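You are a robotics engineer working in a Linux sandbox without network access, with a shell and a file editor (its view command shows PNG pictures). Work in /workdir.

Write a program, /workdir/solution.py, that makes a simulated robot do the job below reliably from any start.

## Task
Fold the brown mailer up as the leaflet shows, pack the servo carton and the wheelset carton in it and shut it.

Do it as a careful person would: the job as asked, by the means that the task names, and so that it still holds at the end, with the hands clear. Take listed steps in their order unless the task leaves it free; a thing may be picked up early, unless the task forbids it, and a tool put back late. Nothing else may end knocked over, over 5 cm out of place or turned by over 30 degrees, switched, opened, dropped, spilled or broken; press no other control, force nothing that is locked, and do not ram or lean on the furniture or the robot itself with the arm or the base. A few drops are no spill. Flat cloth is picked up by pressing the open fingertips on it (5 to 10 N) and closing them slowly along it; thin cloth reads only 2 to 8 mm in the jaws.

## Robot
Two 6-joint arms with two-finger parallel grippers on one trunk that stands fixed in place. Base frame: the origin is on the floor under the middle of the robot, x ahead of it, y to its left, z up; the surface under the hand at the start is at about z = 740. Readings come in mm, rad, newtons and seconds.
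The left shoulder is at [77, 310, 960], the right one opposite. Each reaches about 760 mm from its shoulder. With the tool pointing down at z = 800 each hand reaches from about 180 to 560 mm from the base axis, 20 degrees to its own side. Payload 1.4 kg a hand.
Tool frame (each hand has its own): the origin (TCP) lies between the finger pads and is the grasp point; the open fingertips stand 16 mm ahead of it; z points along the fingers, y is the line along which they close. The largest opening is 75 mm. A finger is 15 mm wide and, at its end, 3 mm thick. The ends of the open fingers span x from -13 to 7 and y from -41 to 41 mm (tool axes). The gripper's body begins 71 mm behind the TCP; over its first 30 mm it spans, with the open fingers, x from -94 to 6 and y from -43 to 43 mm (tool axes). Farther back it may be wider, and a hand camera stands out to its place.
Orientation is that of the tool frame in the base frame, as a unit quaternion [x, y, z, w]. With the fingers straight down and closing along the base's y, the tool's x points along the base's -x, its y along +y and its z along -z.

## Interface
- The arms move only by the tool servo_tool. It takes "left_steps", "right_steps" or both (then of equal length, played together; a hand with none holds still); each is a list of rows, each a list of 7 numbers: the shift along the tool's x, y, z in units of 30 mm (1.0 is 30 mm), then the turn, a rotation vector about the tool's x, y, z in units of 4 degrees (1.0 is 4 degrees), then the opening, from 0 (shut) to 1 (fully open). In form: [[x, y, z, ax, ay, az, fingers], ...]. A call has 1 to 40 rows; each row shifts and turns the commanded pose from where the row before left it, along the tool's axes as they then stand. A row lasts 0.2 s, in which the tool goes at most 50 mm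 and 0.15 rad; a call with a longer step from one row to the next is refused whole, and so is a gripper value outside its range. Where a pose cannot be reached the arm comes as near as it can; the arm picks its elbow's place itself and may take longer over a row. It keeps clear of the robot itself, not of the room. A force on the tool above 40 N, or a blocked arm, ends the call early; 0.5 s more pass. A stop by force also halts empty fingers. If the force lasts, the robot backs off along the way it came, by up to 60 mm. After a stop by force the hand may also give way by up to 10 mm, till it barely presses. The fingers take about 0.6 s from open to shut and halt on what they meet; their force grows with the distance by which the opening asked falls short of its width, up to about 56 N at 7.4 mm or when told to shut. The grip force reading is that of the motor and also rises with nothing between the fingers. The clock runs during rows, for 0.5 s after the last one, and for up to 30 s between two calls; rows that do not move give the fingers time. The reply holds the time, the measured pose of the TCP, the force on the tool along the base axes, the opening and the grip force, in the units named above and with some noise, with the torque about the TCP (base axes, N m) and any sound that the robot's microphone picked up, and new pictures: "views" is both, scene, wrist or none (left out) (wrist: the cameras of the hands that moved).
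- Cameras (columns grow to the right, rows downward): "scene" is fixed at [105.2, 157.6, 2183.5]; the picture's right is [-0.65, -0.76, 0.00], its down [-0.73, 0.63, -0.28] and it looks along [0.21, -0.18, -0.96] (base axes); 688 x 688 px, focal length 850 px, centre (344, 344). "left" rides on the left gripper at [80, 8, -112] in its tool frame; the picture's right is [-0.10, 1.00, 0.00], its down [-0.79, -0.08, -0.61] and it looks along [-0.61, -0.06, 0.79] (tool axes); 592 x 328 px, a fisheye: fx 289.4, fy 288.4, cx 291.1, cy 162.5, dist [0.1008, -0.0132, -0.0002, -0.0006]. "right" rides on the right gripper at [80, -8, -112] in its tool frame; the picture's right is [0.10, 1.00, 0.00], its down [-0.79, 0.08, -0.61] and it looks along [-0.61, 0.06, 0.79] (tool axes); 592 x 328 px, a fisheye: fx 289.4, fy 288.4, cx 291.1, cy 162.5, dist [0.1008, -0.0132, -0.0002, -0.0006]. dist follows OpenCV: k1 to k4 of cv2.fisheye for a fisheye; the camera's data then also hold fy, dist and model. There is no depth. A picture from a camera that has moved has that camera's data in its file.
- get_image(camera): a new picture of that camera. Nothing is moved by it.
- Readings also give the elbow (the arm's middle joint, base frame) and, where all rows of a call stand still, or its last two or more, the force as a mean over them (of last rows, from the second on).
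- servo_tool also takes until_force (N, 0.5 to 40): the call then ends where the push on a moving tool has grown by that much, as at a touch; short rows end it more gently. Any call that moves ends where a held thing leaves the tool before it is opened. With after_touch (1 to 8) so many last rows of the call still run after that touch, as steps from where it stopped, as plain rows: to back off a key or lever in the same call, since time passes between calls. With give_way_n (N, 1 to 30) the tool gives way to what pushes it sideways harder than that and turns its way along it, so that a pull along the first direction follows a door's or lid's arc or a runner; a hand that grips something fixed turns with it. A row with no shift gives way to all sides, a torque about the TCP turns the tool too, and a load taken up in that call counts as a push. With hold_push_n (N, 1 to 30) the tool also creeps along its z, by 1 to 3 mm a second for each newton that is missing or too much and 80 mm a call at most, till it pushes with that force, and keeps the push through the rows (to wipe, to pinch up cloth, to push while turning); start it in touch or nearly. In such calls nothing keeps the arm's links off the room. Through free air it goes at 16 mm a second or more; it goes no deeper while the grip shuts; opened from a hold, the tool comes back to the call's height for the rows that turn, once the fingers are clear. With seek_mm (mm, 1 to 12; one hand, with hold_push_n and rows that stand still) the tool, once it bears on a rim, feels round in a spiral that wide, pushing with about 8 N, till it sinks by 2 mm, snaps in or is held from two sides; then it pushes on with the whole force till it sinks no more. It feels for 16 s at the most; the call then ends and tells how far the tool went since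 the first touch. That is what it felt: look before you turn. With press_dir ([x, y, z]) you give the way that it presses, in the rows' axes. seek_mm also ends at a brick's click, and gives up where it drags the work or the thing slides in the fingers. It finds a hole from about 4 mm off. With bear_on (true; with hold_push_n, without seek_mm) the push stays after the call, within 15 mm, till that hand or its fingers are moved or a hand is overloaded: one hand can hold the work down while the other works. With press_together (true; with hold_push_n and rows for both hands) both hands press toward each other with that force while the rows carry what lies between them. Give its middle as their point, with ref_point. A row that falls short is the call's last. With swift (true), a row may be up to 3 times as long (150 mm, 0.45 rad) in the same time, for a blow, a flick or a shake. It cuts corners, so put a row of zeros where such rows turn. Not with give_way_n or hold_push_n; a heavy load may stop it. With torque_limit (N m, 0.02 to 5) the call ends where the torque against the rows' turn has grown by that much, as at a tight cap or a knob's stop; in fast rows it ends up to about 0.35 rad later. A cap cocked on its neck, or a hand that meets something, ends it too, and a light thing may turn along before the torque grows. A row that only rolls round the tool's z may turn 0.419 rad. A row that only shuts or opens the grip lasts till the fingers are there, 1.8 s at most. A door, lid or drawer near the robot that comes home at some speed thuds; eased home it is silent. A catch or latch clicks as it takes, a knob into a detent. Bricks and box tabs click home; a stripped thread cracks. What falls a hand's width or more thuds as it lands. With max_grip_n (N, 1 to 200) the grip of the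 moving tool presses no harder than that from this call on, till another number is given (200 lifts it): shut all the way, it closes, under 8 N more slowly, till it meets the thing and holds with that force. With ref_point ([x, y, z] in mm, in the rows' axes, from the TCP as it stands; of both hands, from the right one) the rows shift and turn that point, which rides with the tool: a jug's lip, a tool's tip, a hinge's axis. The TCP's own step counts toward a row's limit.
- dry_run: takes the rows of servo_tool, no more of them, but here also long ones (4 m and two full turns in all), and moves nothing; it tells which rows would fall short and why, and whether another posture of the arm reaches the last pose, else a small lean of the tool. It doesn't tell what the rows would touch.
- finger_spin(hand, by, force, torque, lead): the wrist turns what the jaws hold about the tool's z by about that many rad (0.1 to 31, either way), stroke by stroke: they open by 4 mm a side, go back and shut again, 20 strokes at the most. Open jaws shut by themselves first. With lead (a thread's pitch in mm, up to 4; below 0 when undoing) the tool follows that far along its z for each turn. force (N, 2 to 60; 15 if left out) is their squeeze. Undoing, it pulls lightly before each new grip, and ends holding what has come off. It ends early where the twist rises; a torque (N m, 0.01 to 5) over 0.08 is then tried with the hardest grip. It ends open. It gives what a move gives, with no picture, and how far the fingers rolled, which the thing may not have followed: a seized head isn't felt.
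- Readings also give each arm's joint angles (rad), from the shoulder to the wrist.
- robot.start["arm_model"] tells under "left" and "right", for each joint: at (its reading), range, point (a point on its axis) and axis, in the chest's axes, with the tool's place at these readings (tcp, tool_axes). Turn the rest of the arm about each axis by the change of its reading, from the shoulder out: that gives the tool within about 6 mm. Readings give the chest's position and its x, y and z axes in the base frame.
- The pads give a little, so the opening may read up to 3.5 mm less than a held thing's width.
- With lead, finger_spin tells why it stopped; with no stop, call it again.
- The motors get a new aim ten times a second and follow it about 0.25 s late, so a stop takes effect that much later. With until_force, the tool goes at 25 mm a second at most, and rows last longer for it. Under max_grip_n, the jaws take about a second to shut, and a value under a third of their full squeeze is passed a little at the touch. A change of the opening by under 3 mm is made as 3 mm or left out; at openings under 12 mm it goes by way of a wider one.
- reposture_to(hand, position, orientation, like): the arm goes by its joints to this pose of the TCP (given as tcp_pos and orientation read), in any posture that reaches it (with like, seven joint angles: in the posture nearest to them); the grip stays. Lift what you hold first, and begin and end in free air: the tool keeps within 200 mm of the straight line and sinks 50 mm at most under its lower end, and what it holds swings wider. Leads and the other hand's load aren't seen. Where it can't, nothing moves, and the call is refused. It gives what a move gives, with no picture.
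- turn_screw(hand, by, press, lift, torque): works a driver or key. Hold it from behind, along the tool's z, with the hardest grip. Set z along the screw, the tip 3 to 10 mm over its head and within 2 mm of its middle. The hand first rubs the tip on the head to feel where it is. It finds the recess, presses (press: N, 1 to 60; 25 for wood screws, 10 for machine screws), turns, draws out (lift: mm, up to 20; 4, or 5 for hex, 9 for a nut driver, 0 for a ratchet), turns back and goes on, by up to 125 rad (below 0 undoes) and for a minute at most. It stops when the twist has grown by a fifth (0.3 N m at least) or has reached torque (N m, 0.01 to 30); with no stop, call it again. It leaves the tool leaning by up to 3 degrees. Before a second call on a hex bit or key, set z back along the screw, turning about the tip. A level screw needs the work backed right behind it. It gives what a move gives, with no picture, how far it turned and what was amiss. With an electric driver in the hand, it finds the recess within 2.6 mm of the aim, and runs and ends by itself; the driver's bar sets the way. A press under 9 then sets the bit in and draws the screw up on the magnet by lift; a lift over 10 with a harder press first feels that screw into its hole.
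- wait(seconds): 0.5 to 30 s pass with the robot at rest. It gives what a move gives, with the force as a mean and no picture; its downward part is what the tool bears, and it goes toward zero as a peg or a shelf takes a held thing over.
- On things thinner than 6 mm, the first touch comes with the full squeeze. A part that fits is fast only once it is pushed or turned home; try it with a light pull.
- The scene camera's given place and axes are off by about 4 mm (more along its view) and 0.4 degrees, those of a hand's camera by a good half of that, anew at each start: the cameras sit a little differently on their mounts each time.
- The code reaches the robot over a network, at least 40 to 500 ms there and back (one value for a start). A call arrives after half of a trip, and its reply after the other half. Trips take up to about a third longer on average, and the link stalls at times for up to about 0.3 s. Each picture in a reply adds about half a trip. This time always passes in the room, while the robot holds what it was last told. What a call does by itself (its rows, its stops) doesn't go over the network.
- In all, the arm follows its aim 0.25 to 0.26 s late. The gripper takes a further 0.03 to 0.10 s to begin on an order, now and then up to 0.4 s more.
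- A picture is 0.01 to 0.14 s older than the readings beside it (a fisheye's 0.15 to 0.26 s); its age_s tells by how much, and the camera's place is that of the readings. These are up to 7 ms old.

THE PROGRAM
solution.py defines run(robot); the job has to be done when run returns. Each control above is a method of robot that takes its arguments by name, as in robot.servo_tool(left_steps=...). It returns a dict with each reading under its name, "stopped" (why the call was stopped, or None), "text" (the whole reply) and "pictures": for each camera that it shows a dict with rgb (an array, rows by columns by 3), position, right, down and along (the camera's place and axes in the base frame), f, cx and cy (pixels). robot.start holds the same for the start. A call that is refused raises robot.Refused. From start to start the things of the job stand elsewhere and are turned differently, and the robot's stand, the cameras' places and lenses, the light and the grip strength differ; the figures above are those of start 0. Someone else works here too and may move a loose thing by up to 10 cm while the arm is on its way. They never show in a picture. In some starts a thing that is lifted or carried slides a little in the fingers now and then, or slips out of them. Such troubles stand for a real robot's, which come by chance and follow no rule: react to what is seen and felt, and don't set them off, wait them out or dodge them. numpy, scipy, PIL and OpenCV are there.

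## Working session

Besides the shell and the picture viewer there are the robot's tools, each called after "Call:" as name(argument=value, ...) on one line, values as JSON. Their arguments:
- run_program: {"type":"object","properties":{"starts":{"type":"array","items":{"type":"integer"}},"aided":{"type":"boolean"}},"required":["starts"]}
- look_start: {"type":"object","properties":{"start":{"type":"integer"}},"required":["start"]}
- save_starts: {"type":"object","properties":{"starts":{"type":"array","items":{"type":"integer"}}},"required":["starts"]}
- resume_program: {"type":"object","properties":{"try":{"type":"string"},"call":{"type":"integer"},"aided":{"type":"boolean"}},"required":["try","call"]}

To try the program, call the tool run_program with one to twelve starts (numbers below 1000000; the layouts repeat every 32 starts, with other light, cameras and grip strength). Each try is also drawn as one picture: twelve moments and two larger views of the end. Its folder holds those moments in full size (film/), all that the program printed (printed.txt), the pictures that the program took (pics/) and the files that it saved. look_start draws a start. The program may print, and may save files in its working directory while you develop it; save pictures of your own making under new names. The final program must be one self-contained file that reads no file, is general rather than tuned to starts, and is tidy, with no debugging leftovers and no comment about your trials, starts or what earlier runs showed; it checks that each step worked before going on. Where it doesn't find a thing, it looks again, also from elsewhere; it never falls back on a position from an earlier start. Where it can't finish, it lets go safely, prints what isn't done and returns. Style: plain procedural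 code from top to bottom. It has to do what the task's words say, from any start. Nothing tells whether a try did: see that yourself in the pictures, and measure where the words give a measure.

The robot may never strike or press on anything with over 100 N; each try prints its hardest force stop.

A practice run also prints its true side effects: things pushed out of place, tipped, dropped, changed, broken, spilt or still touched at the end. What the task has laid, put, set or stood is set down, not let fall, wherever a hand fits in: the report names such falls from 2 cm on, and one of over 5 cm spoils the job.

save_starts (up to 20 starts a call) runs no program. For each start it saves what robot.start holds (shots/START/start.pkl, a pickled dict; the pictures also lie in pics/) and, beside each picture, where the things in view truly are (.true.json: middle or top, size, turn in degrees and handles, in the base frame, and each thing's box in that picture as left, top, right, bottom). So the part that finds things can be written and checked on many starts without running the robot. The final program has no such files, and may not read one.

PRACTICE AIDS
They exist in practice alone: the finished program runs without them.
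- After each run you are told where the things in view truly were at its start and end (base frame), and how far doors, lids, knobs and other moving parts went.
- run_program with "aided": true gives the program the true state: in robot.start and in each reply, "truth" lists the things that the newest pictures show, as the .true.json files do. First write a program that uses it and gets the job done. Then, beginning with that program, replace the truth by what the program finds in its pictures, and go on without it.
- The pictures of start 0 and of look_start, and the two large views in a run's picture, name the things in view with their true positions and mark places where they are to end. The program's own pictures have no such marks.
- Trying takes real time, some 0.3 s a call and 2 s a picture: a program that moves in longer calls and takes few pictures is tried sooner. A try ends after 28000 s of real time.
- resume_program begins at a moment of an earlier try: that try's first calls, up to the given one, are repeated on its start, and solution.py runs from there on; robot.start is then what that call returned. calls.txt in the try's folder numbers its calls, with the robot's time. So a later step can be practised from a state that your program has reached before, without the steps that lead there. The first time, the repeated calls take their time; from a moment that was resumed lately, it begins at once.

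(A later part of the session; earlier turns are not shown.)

```bash
cd /workdir && wc -l core.py sight.py steps.py dev.py off.py col.py && cat core.py
```

```text
  462 core.py
  145 sight.py
  768 steps.py
   70 dev.py
   49 off.py
   80 col.py
 1574 total
import re

import cv2
import numpy as np
from scipy.ndimage import map_coordinates
from scipy.spatial.transform import Rotation
from dev import say

# ---------------------------------------------------------------- geometry

TABLE = 740.0
SIDE = {'left': 1, 'right': -1}
OTHER = {'left': 'right', 'right': 'left'}
DOWN = np.diag([-1.0, 1.0, -1.0])
EYE = np.eye(3)


def vec(*values):
    return np.array(values, float)


def turn(v):
    """Rotation matrix of a rotation vector."""
    return cv2.Rodrigues(np.asarray(v, float))[0]


def unturn(R):
    """Rotation vector of a rotation matrix."""
    return Rotation.from_matrix(R).as_rotvec()


def rx(degrees):
    return turn([np.radians(degrees), 0, 0])


def ry(degrees):
    return turn([0, np.radians(degrees), 0])


def rz(degrees):
    return turn([0, 0, np.radians(degrees)])


def wrap(degrees, period=360):
    return (degrees + period / 2) % period - period / 2


# ---------------------------------------------------------------- arm model

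JOINTS = [0, 1, 3, 4, 5, 6]
FRICTION = vec(5.5, 22, 14.5, 11, 11.5, 10) / 1000   # rad that a joint trails its aim
STIFFNESS = vec(80, 80, 80, 10, 10, 10)             # N m / rad
BACKLASH = vec(2.5, 1, 0, 1, 1, 1.5) / 1000
TIP = vec(0, 0, 16)
# joint zeros (6), shift and tilt of the arm's foot (5), shift and turn of its camera (6)
SPREAD = np.r_[.008, .02, .02, .04, .04, .05, 2, 2, 2, .003, .003, 2, 2, 2, .003, .003, .003]

ARM = {}
STATE = {}


def set_up(robot):
    """Takes over the arms' models and their present posture."""
    STATE.clear()
    STATE.update(robot=robot, reply=robot.start, views=[], heard=[], folds={}, loose={}, scene_fix=np.zeros(6))
    for hand in SIDE:
        model = robot.start['arm_model'][hand]
        chest = vec(0, 0, round(robot.start['chest position'][2]))
        axes = np.array(model['axis'])[JOINTS]
        q = np.array(model['at'])[JOINTS]
        ARM[hand] = arm = dict(
            at=q, limits=np.array(model['range'])[JOINTS], points=np.array(model['point'])[JOINTS] + chest,
            axes=axes / np.linalg.norm(axes, axis=1)[:, None], tcp=model['tcp'] + chest,
            tool=Rotation.from_matrix(np.transpose(model['tool_axes'])).as_matrix(),
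            errors=np.zeros(len(SPREAD)), goal=q, aim=q, sense=np.zeros(6), trim=np.zeros(6), grip=1.0,
            push=np.zeros(3), bearing=TIP, lost=False)
        p, R = nominal_pose(hand, q)
        place, axes = camera_of(robot.start['pictures'][hand])
        arm['camera'] = R.T @ (place - p), R.T @ axes


def nominal_pose(hand, q, jacobian=False):
    """Pose of the TCP as the robot reckons it from its joints."""
    arm = ARM[hand]
    R, p, axes, points = EYE, np.zeros(3), [], []
    for axis, point, angle in zip(arm['axes'], arm['points'], q - arm['at']):
        axes.append(R @ axis)
        points.append(R @ point + p)
        R = R @ turn(axis * angle)
        p = points[-1] - R @ point
    tcp = R @ arm['tcp'] + p
    if jacobian:
        return tcp, R @ arm['tool'], np.array(axes), np.array(points)
    return tcp, R @ arm['tool']


def true_pose(hand, q, errors=None):
    """Place of the fingertips' middle and the tool's axes, with the arm's measured errors."""
    e = ARM[hand]['errors'] if errors is None else errors
    p, R = nominal_pose(hand, q + e[:6])
    foot, tilt = ARM[hand]['points'][0], turn([e[9], e[10], 0])
    return foot + e[6:9] + tilt @ (p + R @ TIP - foot), tilt @ R


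def true_camera(hand, q, errors=None):
    e = ARM[hand]['errors'] if errors is None else errors
    p, R = true_pose(hand, q, e)
    place, axes = ARM[hand]['camera']
    return p + R @ (place - TIP + e[11:14]), R @ turn(e[14:17]) @ axes


def solve_joints(hand, p, R, q=None, rounds=60):
    """Joints that bring the fingertips to a pose, and how far they miss it; the place counts most."""
    arm = ARM[hand]
    if q is None:
        foot = arm['points'][0]
        q = vec(arm['axes'][0, 2] * np.arctan2(p[1] - foot[1], p[0] - foot[0]), .6, 1.5, .6, np.pi / 2, 0)
    low, high = arm['limits'][:, 0] + .04, arm['limits'][:, 1] - .04
    weight = vec(1, 1, 1, 60, 60, 60)
    for _ in range(rounds):
        now, axes_now = true_pose(hand, q)
        miss = np.r_[p - now, unturn(R @ axes_now.T)] * weight
        if np.linalg.norm(miss) < .03:
            break
        _, _, axes, points = nominal_pose(hand, q + arm['errors'][:6], True)
        J = np.vstack([np.cross(axes, now - points).T, axes.T]) * weight[:, None]
        step = np.linalg.solve(J.T @ J + 9 * np.eye(6), J.T @ miss)
        J = J * ~((q <= low) & (step < 0) | (q >= high) & (step > 0))
        step = np.linalg.solve(J.T @ J + 9 * np.eye(6), J.T @ miss)
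        if np.abs(step).max() < 1e-4:
            break
        q = np.clip(q + step * min(1, .4 / np.abs(step).max()), low, high)
    return q, np.linalg.norm(miss)


def joints(hand, reply=None):
    """The joints' readings, less the gears' play."""
    reply = reply or STATE['reply']
    return np.array(reply[hand + '_joint angles'])[JOINTS] - BACKLASH * ARM[hand]['sense']


def tip(hand):
    return true_pose(hand, joints(hand))[0]


def goal(hand):
    return true_pose(hand, ARM[hand]['goal'])


# ---------------------------------------------------------------- motion

def trace(hand, waypoints, speed=120):
    """Goals, one a row, along straight lines through (place, axes[, opening[, push]]) waypoints."""
    arm, path = ARM[hand], []
    q, grip0, push0 = arm['goal'], arm['grip'], arm['push']
    p0, R0 = goal(hand)
    for p1, R1, *more in waypoints:
        grip1 = more[0] if more else grip0
        push1 = np.array(more[1], float) if more[1:] else np.zeros(3)
        w = unturn(R1 @ R0.T)
        way = max(np.linalg.norm(p1 - p0), 5 * np.linalg.norm(push1 - push0), 15 * abs(grip1 - grip0))
        n = int(np.ceil(max(way * 5 / speed, np.linalg.norm(w) / min(.11, speed / 700), 1)))
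        for k in np.arange(1, n + 1) / n:
            q, miss = solve_joints(hand, p0 + (p1 - p0) * k, turn(w * k) @ R0, q)
            STATE['miss'] = max(STATE.get('miss', 0), miss)
            path.append((q, grip0 + (grip1 - grip0) * k, push0 + (push1 - push0) * k))
        p0, R0, grip0, push0 = p1, R1, grip1, push1
    return path


def swing(hand, p, R, grip=None):
    """Goals, one a row, straight through joint space to a pose."""
    q0, (q1, miss) = ARM[hand]['goal'], solve_joints(hand, p, R)
    STATE['miss'] = max(STATE.get('miss', 0), miss)
    n = int(np.abs((q1 - q0) / vec(.07, .07, .08, .11, .11, .13)).max()) + 1
    return [(q0 + (q1 - q0) * k / n, ARM[hand]['grip'] if grip is None else grip, np.zeros(3)) for k in range(1, n + 1)]


def stay(hand):
    return [(ARM[hand]['goal'], ARM[hand]['grip'], ARM[hand]['push'])]


def rows_for(hand, path):
    """Turns goals into rows, leading each joint by what its friction and the push make it trail."""
    arm, rows = ARM[hand], []
    for q, grip, push in path:
        arm['sense'] = np.clip(arm['sense'] + (q - arm['goal']) / .002, -1, 1)
        arm['trim'] = arm['trim'] * np.exp(-np.abs(q - arm['goal']) / .1)
        p, R, axes, points = nominal_pose(hand, q, True)
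        bend = np.cross(axes, p + R @ arm['bearing'] - points) @ push / 1000 / STIFFNESS
        aim = q + arm['sense'] * (FRICTION * .9 + BACKLASH) + arm['trim'] + bend
        aim = np.clip(aim, arm['limits'][:, 0] + .005, arm['limits'][:, 1] - .005)
        for n in range(1, 30):
            poses = [nominal_pose(hand, arm['aim'] + (aim - arm['aim']) * k / n) for k in range(n + 1)]
            steps = [np.r_[a[1].T @ (b[0] - a[0]) / 30, np.degrees(unturn(a[1].T @ b[1])) / 4, np.clip(grip, 0, 1)]
                     for a, b in zip(poses, poses[1:])]
            if all(np.linalg.norm(s[:3]) < 1.62 and np.linalg.norm(s[3:6]) < 2.1 for s in steps):
                break
        rows.append([s.tolist() for s in steps])
        arm.update(goal=q, aim=aim, grip=grip, push=push)
    return rows


def play(paths, rest=1, **options):
    """Runs the hands' paths together."""
    count = max(len(path) for path in paths.values())
    groups = {hand: rows_for(hand, path + (count - len(path)) * path[-1:]) for hand, path in paths.items()}
    rows, goals = {hand: [] for hand in paths}, []
    for k in range(count):
        longest = max(len(group[k]) for group in groups.values())
        goals += [k] * longest
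        for hand, group in groups.items():
            rows[hand] += group[k] + [[0.0] * 6 + group[k][0][6:]] * (longest - len(group[k]))
    for hand in rows:
        rows[hand] += [[0.0] * 6 + rows[hand][-1][6:]] * rest
    for k in range(0, len(rows[hand]), 40):
        steps = {hand + '_steps': r[k:k + 40] for hand, r in rows.items()}
        reply = STATE['reply'] = STATE['robot'].servo_tool(**steps, **options)
        STATE['heard'] += re.findall('heard: (.*)', reply['text'])
        for hand in re.findall('(left|right) hand out of reach', reply['text']):
            ARM[hand]['lost'] = True
        stop = re.search(r'row (\d+) \((left|right) hand', reply['stopped'] or '')
        if stop:
            hand, done = stop[2], goals[min(k + int(stop[1]), len(goals) - 1)]
            q = np.array(reply[hand + '_joint angles'])[JOINTS]
            ARM[hand].update(goal=q, aim=q, trim=np.zeros(6), push=np.zeros(3), lost=False)
            if 'left the tool' in reply['stopped'] and len(paths) == 1:
                return play({hand: paths[hand][done:]}, rest, **options)
            break
    return reply


def move(hand, *waypoints, speed=120, **options):
    return play({hand: trace(hand, waypoints, speed)}, **options)


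def regain(hand):
    """Sends an arm that has strayed from its aim there by its joints, in free air."""
    arm = ARM[hand]
    if arm['lost'] or np.linalg.norm(tip(hand) - goal(hand)[0]) > 30:
        say('regain', hand, arm['lost'], tip(hand) - goal(hand)[0])
        p, R = nominal_pose(hand, arm['aim'])
        STATE['reply'] = STATE['robot'].reposture_to(hand=hand, position=p.tolist(), like=np.insert(arm['aim'], 2, 0).tolist(),
                                                     orientation=Rotation.from_matrix(R).as_quat().tolist())
        arm['lost'] = False
        say('regained', tip(hand) - goal(hand)[0])


def settle(*hands, within=1.0, tries=3):
    """Corrects what the joints still miss of their goals, in free air."""
    for _ in range(tries):
        off = [hand for hand in hands if np.linalg.norm(tip(hand) - goal(hand)[0]) > within]
        if not off:
            return
        for hand in off:
            arm = ARM[hand]
            miss = arm['goal'] - joints(hand)
            moving = np.abs(miss) > vec(1.1, 1.1, 1.5, 2.5, 2.5, 6) / 1000
            onward = np.sign(miss) * arm['sense'] > .5
            arm['trim'] = np.clip(arm['trim'] + miss * moving * np.where(onward, 1, .7), -.03, .03)
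            arm['sense'] = np.where(moving, np.sign(miss), arm['sense'])
        play({hand: stay(hand) for hand in off})


# ---------------------------------------------------------------- cameras

def camera_of(picture):
    axes = np.transpose([picture['right'], picture['down'], picture['along']])
    return np.array(picture['position'], float), Rotation.from_matrix(axes).as_matrix()


def project(picture, camera, points):
    X = (points - camera[0]) @ camera[1]
    if 'dist' not in picture:
        return vec(picture['cx'], picture['cy']) + picture['f'] * X[..., :2] / X[..., 2:]
    r = np.hypot(X[..., :1], X[..., 1:2]) + 1e-9
    t = np.minimum(np.arctan2(r, X[..., 2:]), 1.6)
    bent = t * np.polyval(np.r_[picture['dist'][::-1], 1], t * t)
    return vec(picture['cx'], picture['cy']) + vec(picture['f'], picture['fy']) * X[..., :2] * bent / r


def colours(picture):
    """Redness, blueness and brightness, as logarithms."""
    f = picture['rgb'].astype('f4') + 3
    layers = np.log(f[..., 0] / f[..., 1]), np.log(f[..., 2] / f[..., 1]), np.log(f.mean(-1))
    return [cv2.GaussianBlur(layer, (0, 0), .7) for layer in layers]


def arc(x, y, radius, start, end, count):
    return [(x + radius * np.cos(a), y + radius * np.sin(a)) for a in np.radians(np.linspace(start, end, count))]


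def mirrored(half):
    """Outline (along, across) from its right half, given as (across, along)."""
    return np.array([(u, -v) for v, u in half] + [(u, v) for v, u in half[::-1]], float)


# The mailer's frame: x from the middle of its base to the lid, y to the left.
OUTLINE = mirrored(arc(0, -119.2, 11, 90, 0, 5) + [
    (85, -119.2), (85, -117.5), (110, -116), (135.4, -101), (135.4, -60), (132, -56), (153.5, -55.6),
    (153.5, -51.6), (160, -51.6), (223.8, -48.7), (223.8, -38), (226, -36), (226, -21), (223.8, -19),
    (223.8, 19), (226, 21), (226, 36), (223.8, 38), (223.8, 48.7), (160, 51.6), (153.5, 51.6), (153.5, 55.6),
    (132, 56), (135.4, 60), (135.4, 101), (110, 116), (85, 117.5), (78, 121), (91, 124), (105.7, 133),
    (121, 148.5), (133.6, 166.5), (133.6, 198.3), (77.5, 218.3), (77.5, 224), (72.8, 224)] + arc(52.8, 263.4, 20, 0, 90, 5))


def both_sides(name, parent, hinge, outline):
    """A panel of the left side, from (along, across) corners, and its mirror image."""
    return {f'{hand} {name}': (parent.format(hand), vec(0, s * hinge, 1.5), vec(0, s, 0), np.array(outline[::s]) * [1, s])
            for hand, s in SIDE.items()}


def across(parent, hinge, outline):
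    """A panel whose crease runs from left to right, from the (across, along) corners of its right half."""
    return parent, vec(hinge, 0, 1.5), vec(np.sign(hinge), 0, 0), mirrored(outline)


# Each panel: what it hangs on, a point of that crease, the way it points when flat, and its outline.
PANELS = {
    'base': (None, None, None, mirrored([(88, -54), (88, 54)])),
    'front wall': across('base', -54, arc(0, -119.2, 11, 90, 0, 4) + [(85, -119.2), (85, -54)]),
    'back wall': across('base', 54, [(85, 54), (85, 119)]),
    'lid': across('back wall', 119, [(77, 119), (77, 223.5)]),
    'tuck flap': across('lid', 223.5, [(72.8, 223.5)] + arc(52.8, 263.4, 20, 0, 90, 4)),
    **both_sides('front ear', 'front wall', 85, [(-117.5, 85), (-57, 85), (-60, 135.4), (-101, 135.4), (-116, 110)]),
    **both_sides('back ear', 'back wall', 85, [(57, 85), (117.5, 85), (116, 110), (101, 135.4), (60, 135.4)]),
    **both_sides('outer wall', 'base', 88, [(-55.5, 88), (55.5, 88), (55.5, 153.3), (-55.5, 153.3)]),
    **both_sides('wall top', '{} outer wall', 153.3, [(-51.6, 153.3), (51.6, 153.3), (51.6, 160), (-51.6, 160)]),
    **both_sides('inner wall', '{} wall top', 160, [(-51.6, 160), (51.6, 160), (48.7, 224.4), (-48.7, 224.4)]),
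    **both_sides('lid wing', 'lid', 77, [(121, 77), (218.3, 77), (198.3, 133.6), (166.5, 133.6), (148.5, 121), (133, 105.7),
                                         (124, 91)])}


def fold_up(folds):
    """For each panel, the turn and shift that take it from the flat blank to these crease angles."""
    placed = {'base': (EYE, np.zeros(3))}
    for name, (parent, hinge, outward, _) in list(PANELS.items())[1:]:
        R0, t0 = placed[parent]
        R = turn(vec(outward[1], -outward[0], 0) * np.radians(folds.get(name, 0)))
        placed[name] = R0 @ R, R0 @ (hinge - R @ hinge) + t0
    return placed


def edge_samples(polygon, step=4.0, gap=2.5):
    """Points along a polygon's sides and the outward normals there."""
    points, normals = [], []
    for a, b in zip(polygon, np.roll(polygon, -1, 0)):
        length = np.linalg.norm(b - a)
        if length >= 7:
            t = (b - a) / length
            for s in np.linspace(gap, length - gap, max(int(length / step), 1)):
                points.append([*(a + t * s), 2.5])
                normals.append([t[1], -t[0], 0])
    return np.array(points), np.array(normals)


RIM, RIM_NORMAL = edge_samples(OUTLINE)


def find_edges(layers, uv, normal, reach):
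    """Along each normal, the offset in pixels at which card gives way to table, and whether it does."""
    s = np.arange(-reach - 4, reach + 4.01, .5)
    at = uv[:, None] + normal[:, None] * s[None, :, None]
    red, light = (map_coordinates(layers[k], [at[..., 1], at[..., 0]], order=1, cval=np.nan) for k in (0, 2))
    drop = cv2.filter2D(np.nan_to_num(red), -1, np.r_[np.ones(6), 0, -np.ones(6)][None])
    best = drop[:, 8:-8].argmax(1) + 8
    window = np.arange(len(uv))[:, None], best[:, None] + np.arange(-7, 8)
    red_near, light_near = red[window], light[window]
    inner, outer = red_near[:, :3].mean(1), red_near[:, -3:].mean(1)
    share = np.clip((red_near[:, 2:-2] - outer[:, None]) / (inner - outer + 1e-6)[:, None], -.2, 1.2)
    found = (np.isfinite(red).all(1) & (inner - outer > .15)
             & (np.abs(light_near[:, :3].mean(1) - light_near[:, -3:].mean(1)) < .6))
    return np.where(found, s[best] + (share.sum(1) - 5.5) / 2, 0), found


def shifted(camera, change):
    """A camera pose after a shift and a turn about the frame's origin."""
    R = turn(change[3:])
    return R @ camera[0] + change[:3], R @ camera[1]


def fit_camera(picture, camera, reaches):
    """The camera's pose in the flat blank's frame, its information matrix and the count of fitting points."""
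    layers = colours(picture)
    stiff = np.diag([1e-3] * 3 + [50] * 3)
    for reach in reaches:
        uv = project(picture, camera, RIM)
        along = project(picture, camera, RIM + np.cross([0, 0, 1], RIM_NORMAL)) - uv
        normal = along[:, ::-1] * [1, -1] / (np.linalg.norm(along, axis=1)[:, None] + 1e-9)
        normal *= np.sign(((project(picture, camera, RIM + RIM_NORMAL) - uv) * normal).sum(1))[:, None]
        offset, found = find_edges(layers, uv, normal, reach)
        J = np.stack([((project(picture, shifted(camera, d), RIM) - uv) * normal).sum(1) / d.sum()
                      for d in np.diag([.1] * 3 + [1e-3] * 3)], 1)
        change = np.zeros(6)
        for scale in reach / vec(1, 2, 3, 4, 5, 5):
            weight = found / (1 + ((offset - J @ change) / scale) ** 2) ** 2
            information = J.T @ (J * weight[:, None])
            change = np.linalg.solve(information + stiff, J.T @ (weight * offset))
        camera = shifted(camera, change)
    return camera, information, int((found & (np.abs(offset - J @ change) < 1.5)).sum())


def frame(pose):
    """Origin and axes of a thing that lies on the table at (x, y, degrees)."""
    return vec(pose[0], pose[1], TABLE), rz(pose[2])


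def seen_from(pose, camera):
    origin, axes = frame(pose)
    return axes.T @ (camera[0] - origin), axes.T @ camera[1]


def scene_camera(picture, fix=None):
    fix = STATE['scene_fix'] if fix is None else fix
    place, axes = camera_of(picture)
    return place + fix[:3], turn(fix[3:]) @ axes


def add_view(name, picture, pose):
    """Keeps a picture of the flat blank for the calibration, if the outline fits in it."""
    q = None if name == 'scene' else joints(name)
    camera = scene_camera(picture) if q is None else true_camera(name, q)
    reaches = (12, 8, 4, 3, 3) if q is None else (40, 30, 25, 15, 8, 4, 3, 3)
    camera, information, count = fit_camera(picture, seen_from(pose, camera), reaches)
    if count > 110:
        spread = np.linalg.inv(information + 1e-6 * np.eye(6)) + np.diag([.5] * 3 + [.002] * 3) ** 2
        STATE['views'].append(dict(name=name, q=q, picture=picture if q is None else None, camera=camera,
                                   root=np.linalg.cholesky(np.linalg.inv(spread)).T))
    return count


def calibrate(pose):
    """Fits the arms' errors, the scene camera's and the blank's pose to all views; gives the pose."""
    n = len(SPREAD)
    spread = np.r_[SPREAD, SPREAD, 4, 4, 8, .007, .007, .007, 100, 100, 30]
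    centre = np.r_[np.zeros(2 * n + 6), pose]
    x = np.r_[ARM['left']['errors'], ARM['right']['errors'], STATE['scene_fix'], pose]
    own = {'left': np.arange(n), 'right': n + np.arange(n), 'scene': 2 * n + np.arange(6)}

    def misfit(view, values):
        errors, pose = values[:-3], values[-3:]
        camera = scene_camera(view['picture'], errors) if view['q'] is None else true_camera(view['name'], view['q'], errors)
        place, axes = seen_from(pose, camera)
        R = axes @ view['camera'][1].T
        return view['root'] @ np.r_[place - R @ view['camera'][0], unturn(R)]

    for step in range(6):
        H, g = np.eye(len(x)), (centre - x) / spread
        for view in STATE['views']:
            used = np.r_[own[view['name']], 2 * n + 6 + np.arange(3)]
            r = misfit(view, x[used])
            J = np.stack([(misfit(view, x[used] + d) - r) * 1e3 for d in np.diag(spread[used] / 1e3)], 1)
            view['misfit'] = np.linalg.norm(r)
            weight = 1 / (1 + (view['misfit'] / 5) ** 2) if step > 1 else 1
            H[np.ix_(used, used)] += weight * J.T @ J
            g[used] -= weight * J.T @ r
        x = x + spread * np.linalg.solve(H, g)
    ARM['left']['errors'], ARM['right']['errors'], STATE['scene_fix'] = x[:n], x[n:2 * n], x[2 * n:2 * n + 6]
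    return x[-3:]


SLABS = {name: np.array([(*corner, z) for corner in panel[3] for z in (0, 3)]) for name, panel in PANELS.items()}
```

```bash
cd /workdir && sed -n 1,420p steps.py
```

```text
from sight import *

CARD = 3.0


class Stop(Exception):
    """The job cannot go on."""


def note(tag, hand=None, finger=0):
    rb = STATE['robot']
    miss = STATE.pop('miss', 0)
    more = (hand[0], where(hand, finger), 'f', __import__('dev').force(hand)) if hand else ()
    say(rb.n, round(STATE['reply']['t']), tag, *more, *(('MISS', miss) if miss > .5 else ()))


# ---------------------------------------------------------------- the mailer's frame

def at(hand, ahead, out, up):
    """A place in the mailer's frame; out runs to the hand's own side."""
    origin, axes = frame(STATE['pose'])
    return origin + axes @ vec(ahead, SIDE[hand] * out, up)


def way(hand, place, angles, grip=0.0, finger=0, push=(0, 0, 0)):
    """A waypoint for the outer (1) or inner (-1) fingertip, or for their middle (0).

    The tool is leant to its camera's side, tilted outward, and twisted so that the camera swings outward."""
    (tilt, lean, twist), s = angles, SIDE[hand]
    R = rz(STATE['pose'][2] - s * twist) @ rx(-s * tilt) @ ry(-lean) @ DOWN
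    return at(hand, *place) - R[:, 1] * s * finger * 37.5 * grip, R, grip, at(hand, *push) - at(hand, 0, 0, 0)


def where(hand, finger=0):
    """A fingertip's place as (ahead, out, up)."""
    origin, axes = frame(STATE['pose'])
    p, R = true_pose(hand, joints(hand))
    p = p + R[:, 1] * SIDE[hand] * finger * STATE['reply'][hand + '_width'] / 2
    return axes.T @ (p - origin) * vec(1, SIDE[hand], 1)


def on_arc(hand, crease, degrees, radius, angles, across=0, along=0, grip=0.0, finger=0, off=4):
    """A waypoint behind a panel that stands at an angle, pushing across it and along it toward its crease."""
    point, flat, up = np.array(crease, float)
    c, s = np.cos(np.radians(degrees)), np.sin(np.radians(degrees))
    radial, normal = c * flat + s * up, c * up - s * flat
    return way(hand, point + radius * radial - off * normal, angles, grip, finger, across * normal - along * radial)


def polar(hand, crease, finger=0):
    """A fingertip's angle about a crease and its distance from it."""
    point, flat, up = np.array(crease, float)
    d = where(hand, finger) - point
    return np.degrees(np.arctan2(d @ up, d @ flat)), np.hypot(d @ up, d @ flat)


def expect(folds, spread=0):
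    """Notes the angles that creases should have now, and how far they may be off."""
    STATE['folds'].update(folds)
    STATE['loose'] = {name: s for name, s in {**STATE['loose'], **dict.fromkeys(folds, spread)}.items() if s}


def look(*failures):
    """Finds the mailer again; tells whether it is folded as expected rather than in one of these other ways."""
    view, = snap('scene')
    cases = [(STATE['folds'], STATE['loose'])]
    cases += [({**STATE['folds'], **failure}, {**STATE['loose'], **dict.fromkeys(failure, 12)}) for failure in failures]
    fits = [fit_mailer(view, STATE['pose'], *case) for case in cases]
    if min(fit['wrong'] for fit in fits) > 120:
        for k, (folds, loose) in enumerate(cases):
            rough = search_mailer(view, folds, STATE['pose'][2] + np.arange(-48, 49, 4))
            starts = [rough] + [STATE['pose'] + change for change in ((10, 0, 0), (-10, 0, 0), (0, 10, 4), (0, -10, -4))]
            fits[k] = min([fit_mailer(view, start, folds, loose) for start in starts] + [fits[k]], key=lambda fit: fit['cost'] + fit['wrong'])
    best = int(np.argmin([fit['cost'] + fit['wrong'] + 120 * (k > 0) for k, fit in enumerate(fits)]))
    STATE.update(pose=fits[best]['pose'], folds=fits[best]['folds'], loose=cases[best][1], wrong=fits[best]['wrong'])
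    say(STATE['robot'].n, 'look', STATE['pose'], 'err', STATE['pose'] - STATE['robot'].pose(), 'wrong', STATE['wrong'], [round(f['cost'] + f['wrong'] - fits[0]['cost'] - fits[0]['wrong']) for f in fits[1:]], ' '.join('%s=%.0f' % (''.join(w[0] for w in n.split()), STATE['folds'][n]) for n in STATE['loose']), '|', STATE['robot'].angles())
    return best == 0


def park(*hands):
    play({hand: swing(hand, vec(280, 430 * SIDE[hand], 930), DOWN, 1) for hand in hands})
    for hand in hands:
        regain(hand)


def aside(hand):
    move(hand, way(hand, (-70, 200, 130), (30, 15, 20)), speed=250)
    regain(hand)


def release(*hands):
    """Ends the hands' pushes where their fingertips have got to, and lifts them."""
    for hand in hands:
        ARM[hand].update(goal=joints(hand), trim=np.zeros(6))
    play({hand: trace(hand, [goal(hand), (goal(hand)[0] + [0, 0, 40], goal(hand)[1])]) for hand in hands})


# ---------------------------------------------------------------- getting ready

def survey():
    """Finds the flat blank; pictures of it from several postures give the arms' true geometry."""
    for attempt in range(4):
        view, = snap('scene')
        STATE.update(edge=find_table_edge(view), views=[])
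        pose = STATE['pose'] = fit_mailer(view, search_mailer(view, {}, range(0, 360, 4)), {}, {})['pose']
        add_view('scene', view['picture'], pose)
        for hand, s in SIDE.items():
            for yaw, head, tilt, distance in ((-40, 0, 0, 260), (-130, -40, 25, 230), (-20, -130, 35, 220), (60, -40, 30, 230), (-70, 30, 35, 240)):
                R = rz(head * s) @ ry(-tilt) @ rz((yaw - head) * s) @ DOWN
                p = vec(min(pose[0] + 20, 430), pose[1] + 20 * s, TABLE + distance - 130 + 15 * attempt) + R @ vec(-30, 0, 0)
                reply = play({hand: swing(hand, p, R)}, rest=2, views='wrist')
                add_view(hand, reply['pictures'][hand], pose)
            park(hand)
        look()
        cameras = [view['name'] for view in STATE['views']]
        if np.abs(STATE['pose'] - pose).max() < 3 and 'scene' in cameras and all(cameras.count(hand) >= 3 for hand in SIDE):
            STATE['pose'] = calibrate(pose)
            say('cal', STATE['pose'], STATE['edge'], [round(float(v['misfit']), 1) for v in STATE['views']])
            return
    raise Stop('the flat mailer was not found')


def drag(target):
    """Slides the flat blank toward a pose under a fingertip of each hand."""
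    start, down = STATE['pose'], vec(0, 0, -5)
    angle = wrap(target[2] - start[2])
    angle = np.clip(1.4 * angle + np.clip(3 * angle, -9, 9), -60, 60)
    axes = {hand: rz(-50 * s) @ ry(-30) @ DOWN for hand, s in SIDE.items()}
    spots = {hand: [vec(*(start + (target - start) * k)[:2], TABLE + 4) + rz(angle * (k - .5)) @ vec(-10, 85 * s, 0)
                    for k in np.linspace(0, 1, 6)] for hand, s in SIDE.items()}
    if min(tip(hand)[2] for hand in SIDE) > TABLE + 100:
        play({hand: swing(hand, spots[hand][0] + [0, 0, 60], axes[hand], 0) for hand in SIDE}, rest=0)
        if look() and np.abs(STATE['pose'] - start).max() > 8:
            return
    play({hand: trace(hand, [(spots[hand][0] + [0, 0, 18], axes[hand])]) for hand in SIDE}, rest=0)
    play({hand: trace(hand, [(spots[hand][0], axes[hand])], 40) for hand in SIDE}, rest=0)
    play({hand: trace(hand, [(spots[hand][0], axes[hand], 0, down)]) for hand in SIDE}, rest=0)
    shift = {hand: tip(hand) - spots[hand][0] for hand in SIDE}
    rows = int(max(np.linalg.norm(spots[hand][1] - spots[hand][0]) for hand in SIDE) / 14) + 1
    paths = {hand: [] for hand in SIDE}
    for hand in SIDE:
        for a, b in zip(spots[hand], spots[hand][1:]):
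            pull = 3 * (b - a) / (np.linalg.norm(b - a) + .5)
            paths[hand] += [(solve_joints(hand, a + (b - a) * k / rows, axes[hand], ARM[hand]['goal'])[0], 0, down + pull)
                            for k in range(1, rows + 1)]
    play(paths)
    for _ in range(2):
        short = {hand: (spots[hand][-1] + shift[hand] - tip(hand)) * [1, 1, 0] for hand in SIDE}
        if max(np.linalg.norm(v) for v in short.values()) < 4:
            break
        play({hand: trace(hand, [(goal(hand)[0] + np.clip(short[hand], -20, 20), axes[hand], 0, ARM[hand]['push'])], 60)
              for hand in SIDE})
    release(*SIDE)
    STATE['pose'] = vec(*target[:2], start[2] + angle * .6)
    look()


def lay_out(hand):
    """Brings the blank before the robot, with its front wall toward this hand."""
    target = vec(388, 40 * SIDE[hand], -74 * SIDE[hand])
    for _ in range(8):
        drag(target)
        if abs(wrap(STATE['pose'][2] - target[2])) < 6 and np.linalg.norm((STATE['pose'] - target)[:2]) < 18:
            play({hand: trace(hand, [(goal(hand)[0] + [0, 60 * s, 50], goal(hand)[1])]) for hand, s in SIDE.items()})
            return
    raise Stop('the flat mailer could not be slid into reach')


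# ---------------------------------------------------------------- front and back wall

def hold(hand, ahead, out, angles, grip, newtons):
    """Pins the card to the table with the fingertips; spread, they also keep it from turning."""
    move(hand, way(hand, (ahead, out, 22), angles, grip), rest=0)
    move(hand, way(hand, (ahead, out, 4), angles, grip), speed=40, rest=0)
    move(hand, way(hand, (ahead, out, 4), angles, grip, push=(0, 0, -newtons)), speed=80)
    note('hold', hand)


def slip_under(hand, start, end, angles):
    """Slides the shut fingertips under a raised edge, clear of the table, on which they would jam."""
    move(hand, way(hand, np.add(start, (0, 0, 22)), angles), way(hand, np.add(start, (0, 0, 4)), angles), rest=0)
    move(hand, way(hand, np.add(start, np.subtract(end, start) * .15), angles), speed=40)
    settle(hand, within=2, tries=2)
    note('before', hand)
    move(hand, way(hand, end, angles), speed=60)
    note('under', hand)


def peel(hand, crease, radius, twist, preload, stages):
    """Lifts a flat edge by the friction of one pad, far enough to leave it raised; tells whether the pad held."""
    point, flat, up = np.array(crease, float)
    grip, edge = .4, point + radius * flat
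    move(hand, way(hand, edge + 8 * flat + 16 * up, (12, 0, twist), grip, 1), rest=0)
    move(hand, way(hand, edge + 8 * flat - 3 * up, (12, 0, twist), grip, 1, -5 * up), speed=30)
    low = where(hand, 1)[2] * up
    move(hand, way(hand, edge - flat + low - up, (12, 0, twist), grip, 1, -2 * flat - 5 * up),
         way(hand, edge - flat + low - 2 * up, (12, 0, twist), grip, 1, -preload * flat - 5 * up), speed=40)
    note('edge', hand, 1)
    crease, held = (point + low, flat, up), []
    for stage in stages:
        move(hand, *[on_arc(hand, crease, a, radius - 2, (max(min(12 + a, 22) - a, -14), 0, twist), min(a / 8, 1.2), preload, grip, 1, 0)
                     for a in stage], speed=100, rest=0)
        held.append(polar(hand, crease, 1)[1] > radius - 25)
        note('peel %d polar %.0f %.0f' % (stage[-1], *polar(hand, crease, 1)), hand, 1)
        if not held[-1]:
            break
    a = stage[-1]
    move(hand, *[on_arc(hand, crease, a - d, radius + r, (max(22 - a + d, -14), 0, twist), 0, 0, grip, 1, 0)
                 for d, r in ((3, 0), (10, 8), (16, 28))])
    return held[0]


def raise_front_half(hand):
    """Peels the front edge up while the other hand pins the back wall, which leaves both creases a little bent."""
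    other, pin = OTHER[hand], (25, 8, 90)
    for _ in range(4):
        play({other: swing(other, *way(other, (80, -26, 70), pin)[:3]),
              hand: swing(hand, *way(hand, (-128, 26, 70), (12, 0, -90), .4, 1)[:3])}, rest=0)
        hold(other, 80, -26, pin, 0, 14)
        look()
        if peel(hand, ((54, 26, 0), (-1, 0, 0), (0, 0, 1)), 173, -90, 8, ((2, 5, 10, 16, 22, 28), (33, 38, 43))):
            expect({'back wall': 8}, 4)
            return
        release(other)
        look()
    raise Stop('the front wall could not be lifted off the table')


def fold_front_wall(hand):
    """Gets a fingertip under the front wall and bends it far enough over to stay upright."""
    other, pin, low = OTHER[hand], (35, 10, 90), (53, 3, -98)
    crease = (-54, 26, 1.5), (-1, 0, 0), (0, 0, 1)
    for _ in range(3):
        if STATE['folds'].get('front wall', 0) < 25:
            raise_front_half(hand)
        slip_under(hand, (-145, 26, 8), (-108, 26, 8), low)
        release(other)
        move(other, way(other, (10, -26, 50), pin))
        hold(other, 0, -26, pin, 0, 14)
        move(hand, *[on_arc(hand, crease, a, max(45, 58 - a / 5), (min(53, 75 - a / 3.2), 3, -98), 4 + 2 * (a > 140), 1)
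                     for a in (25, 40, 55, 70, 85, 100, 115, 130, 146)], speed=70)
        note('push polar %.0f %.0f' % polar(hand, crease), hand)
        STATE['robot'].wait(seconds=8)
        move(hand, *[on_arc(hand, crease, a, 48, (35, 0, -90)) for a in (120, 100, 70)], way(hand, (-150, 26, 90), (35, 0, -90)))
        expect({'front wall': 81}, 4)
        if look({'front wall': 10}, {'front wall': 45}):
            return
        release(other)
    raise Stop('the front wall does not stay up')


def fold_back_wall(hand):
    """Pins the far side flap with the other hand and bends the back wall over by its lid."""
    other, pin, low = OTHER[hand], (0, 39, 9), (52, 10, 74)
    crease = (54, -32, 1.5), (1, 0, 0), (0, 0, 1)
    for attempt in range(3):
        move(other, way(other, (-110, 120, 100), (15, 20, -45), .75), way(other, (-22, 197, 70), pin, .65), rest=0)
        hold(other, -22, 197, pin, .65, 14)
        if not attempt:
            release(hand)
            move(hand, way(hand, (150, -32, 90), (35, 10, 85)), speed=200, rest=0)
        move(hand, way(hand, (305, -32, 70), low), speed=200, rest=0)
        look()
        slip_under(hand, (308, -32, 11), (250, -32, 11), low)
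        move(hand, *[on_arc(hand, crease, a, np.interp(a, (60, 130), (192, 150)),
                            low + np.clip((a - 70) / 70, 0, 1) * vec(-14, 0, 14), 1.3 + (a > 140))
                     for a in (10, 25, 40, 55, 70, 85, 100, 115, 130, 140, 148)])
        note('push polar %.0f %.0f' % polar(hand, crease), hand)
        STATE['robot'].wait(seconds=8)
        move(hand, *[on_arc(hand, crease, a, 152, (45, 10, 80)) for a in (130, 110, 90, 70)])
        release(other)
        move(other, way(other, (-90, 150, 110), (10, 15, -45), .5), speed=200, rest=0)
        park(hand)
        expect({'back wall': 78}, 8)
        expect({'lid': 4})
        if look({'back wall': 8}, {'back wall': 40}):
            return
    raise Stop('the back wall does not stay up')


# ---------------------------------------------------------------- holding the box

def on_front_wall(hand, out, twist, lean, up=46, grip=0.0, push=0, wall=None):
    """A waypoint that takes the front wall by its faces."""
    slant = 90 - (wall or STATE['folds']['front wall'])
    return way(hand, (-53.5 - up * np.tan(np.radians(slant)), out, up), (-slant * np.sign(twist), lean, twist), grip, 0, (0, 0, -push))


def pinch(hand, *hold):
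    """Takes the standing front wall."""
    STATE['hold'] = hold
    for _ in range(4):
        move(hand, on_front_wall(hand, *hold, 95, .6), speed=200, rest=0)
        move(hand, on_front_wall(hand, *hold, 46, .6), rest=0)
        settle(hand)
        width = move(hand, on_front_wall(hand, *hold), rest=5, max_grip_n=30)[hand + '_width']
        note('pinched %.1f' % width, hand)
        if 1 < width < 5:
            return
        unpinch(hand)
        aside(hand)
        look()
    raise Stop('the front wall could not be gripped')


def unpinch(hand):
    ARM[hand].update(goal=joints(hand), trim=np.zeros(6))
    move(hand, (*goal(hand), 0), (*goal(hand), .5), rest=2)
    move(hand, on_front_wall(hand, *STATE['hold'], 100, .5), rest=0)


def carry(hand, target):
    """Slides the mailer to a pose by its front wall."""
    start, path = STATE['pose'], []
    for k in np.linspace(0, 1, 5)[1:]:
        STATE['pose'] = start + k * (target - start)
        path.append(on_front_wall(hand, *STATE['hold']))
    move(hand, *path, speed=90)
    settle(hand)


def bear_down(hand):
    """Sets the gripped front wall upright and pins the mailer by it."""
    move(hand, on_front_wall(hand, *STATE['hold'], push=8, wall=90))
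    expect({'front wall': 90})
    look()


def take_hold(hand, slide=True):
    """Grips the front wall near the hand's own end, slides the mailer back into place and pins it."""
    move(hand, way(hand, (-60, 170, 120), (20, 20, 30), .6), speed=200, rest=0)
    pinch(hand, 50, 90, 34)
    if slide and np.abs(STATE['pose'] - WORK).max() > 7:
        carry(hand, WORK)
    bear_down(hand)


def let_go(hand):
    move(hand, on_front_wall(hand, *STATE['hold']))
    unpinch(hand)
    aside(hand)
    if not STATE['latched']:
        expect({'front wall': 82})
    look()


def turn_square(hand):
    """Turns the mailer till its front wall faces the robot, and leaves the other hand holding it."""
    other, s = OTHER[hand], SIDE[hand]
    expect({'front wall': 82})
    pinch(hand, 0, -90, 0)
    carry(hand, vec(410, 50 * s, -22 * s))
    unpinch(hand)
    park(hand)
    look()
    for _ in range(3):
        play({other: swing(other, *on_front_wall(other, 24, 90, 34, 120, .6)[:3])}, rest=0)
        pinch(other, 24, 90, 34)
        carry(other, WORK)
        bear_down(other)
        if np.abs((STATE['pose'] - WORK) / [15, 15, 5]).max() < 1:
            return
        let_go(other)
    raise Stop('the mailer could not be turned square')


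WORK = vec(417, 0, 0)


# ---------------------------------------------------------------- ears and side walls

def swing_flap(hand, crease, radius, attitudes, entry, off, exit, newtons, seconds):
    """Comes in behind a standing flap from the side and pushes it round its crease; tells whether it got round.

    Stage by stage, the fingertip makes up for what it has trailed and for what the holding hand has given way."""
    def stage(degrees, force=0, off=6):
        angles = [np.interp(degrees, list(attitudes), column) for column in np.transpose(list(attitudes.values()))]
        return on_arc(hand, crease, degrees, radius, angles, force, off=off)

    def give(p):
        now, axes_now = true_pose(other, joints(other))
        return now + axes_now @ axes.T @ (p - start) - p

    other, top = OTHER[hand], max(attitudes)
    p, R = stage(0, off=off)[:2]
    move(hand, (p + at(hand, 0, entry, 0) - at(hand, 0, 0, 0), R, 0), speed=160, rest=0)
    move(hand, stage(0, off=off), rest=0)
    settle(hand, within=3, tries=2)
    start, axes = true_pose(other, joints(other))
    hinge, lead = np.cross(*(at(hand, *way_out) - at(hand, 0, 0, 0) for way_out in crease[1:])), np.zeros(3)
    for degrees in np.linspace(0, top, 9)[1:]:
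        p, R, grip, push = stage(degrees, min(newtons, degrees / 15))
        lead = turn(hinge * np.radians(top / 8)) @ lead
        move(hand, (p + give(p) + lead, R, grip, push), speed=70)
        short = p + give(p) - tip(hand)
        lead = np.clip(lead + .7 * short, -16, 16)
        note('%d polar %.0f %.0f short %s lead %s give %s' % (degrees, *polar(hand, crease), short, lead, give(p)))
    move(hand, (p + give(p) + lead, R, grip, push), rest=5 * seconds)
    note('flap polar %.0f %.0f' % polar(hand, crease), hand)
    swept = np.linalg.norm(p + give(p) - tip(hand)) < 14
    move(hand, stage(top - 25), stage(80, off=10), (at(hand, *exit), stage(60)[1]))
    return swept


def behind_wing(hand, degrees, out=117):
    """A waypoint with the shut fingertips behind the lid's wing, for an angle of the back wall."""
    return on_arc(hand, ((54, out, 1.5), (1, 0, 0), (0, 0, 1)), degrees, 123, (58, 12, -3))


def push_back_wall(hand):
    """Pushes the lid from behind, at its wing, till the back wall stands upright."""
    move(hand, behind_wing(hand, 48, 170), behind_wing(hand, 48), speed=160, rest=0)
    move(hand, *[behind_wing(hand, degrees) for degrees in (65, 80, 99)], speed=80)
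    note('nudged', hand)


def leave_back_wall(hand):
    move(hand, behind_wing(hand, 78), speed=30, rest=0)
    move(hand, behind_wing(hand, 74, 170))
    expect({'back wall': 81}, 6)
```

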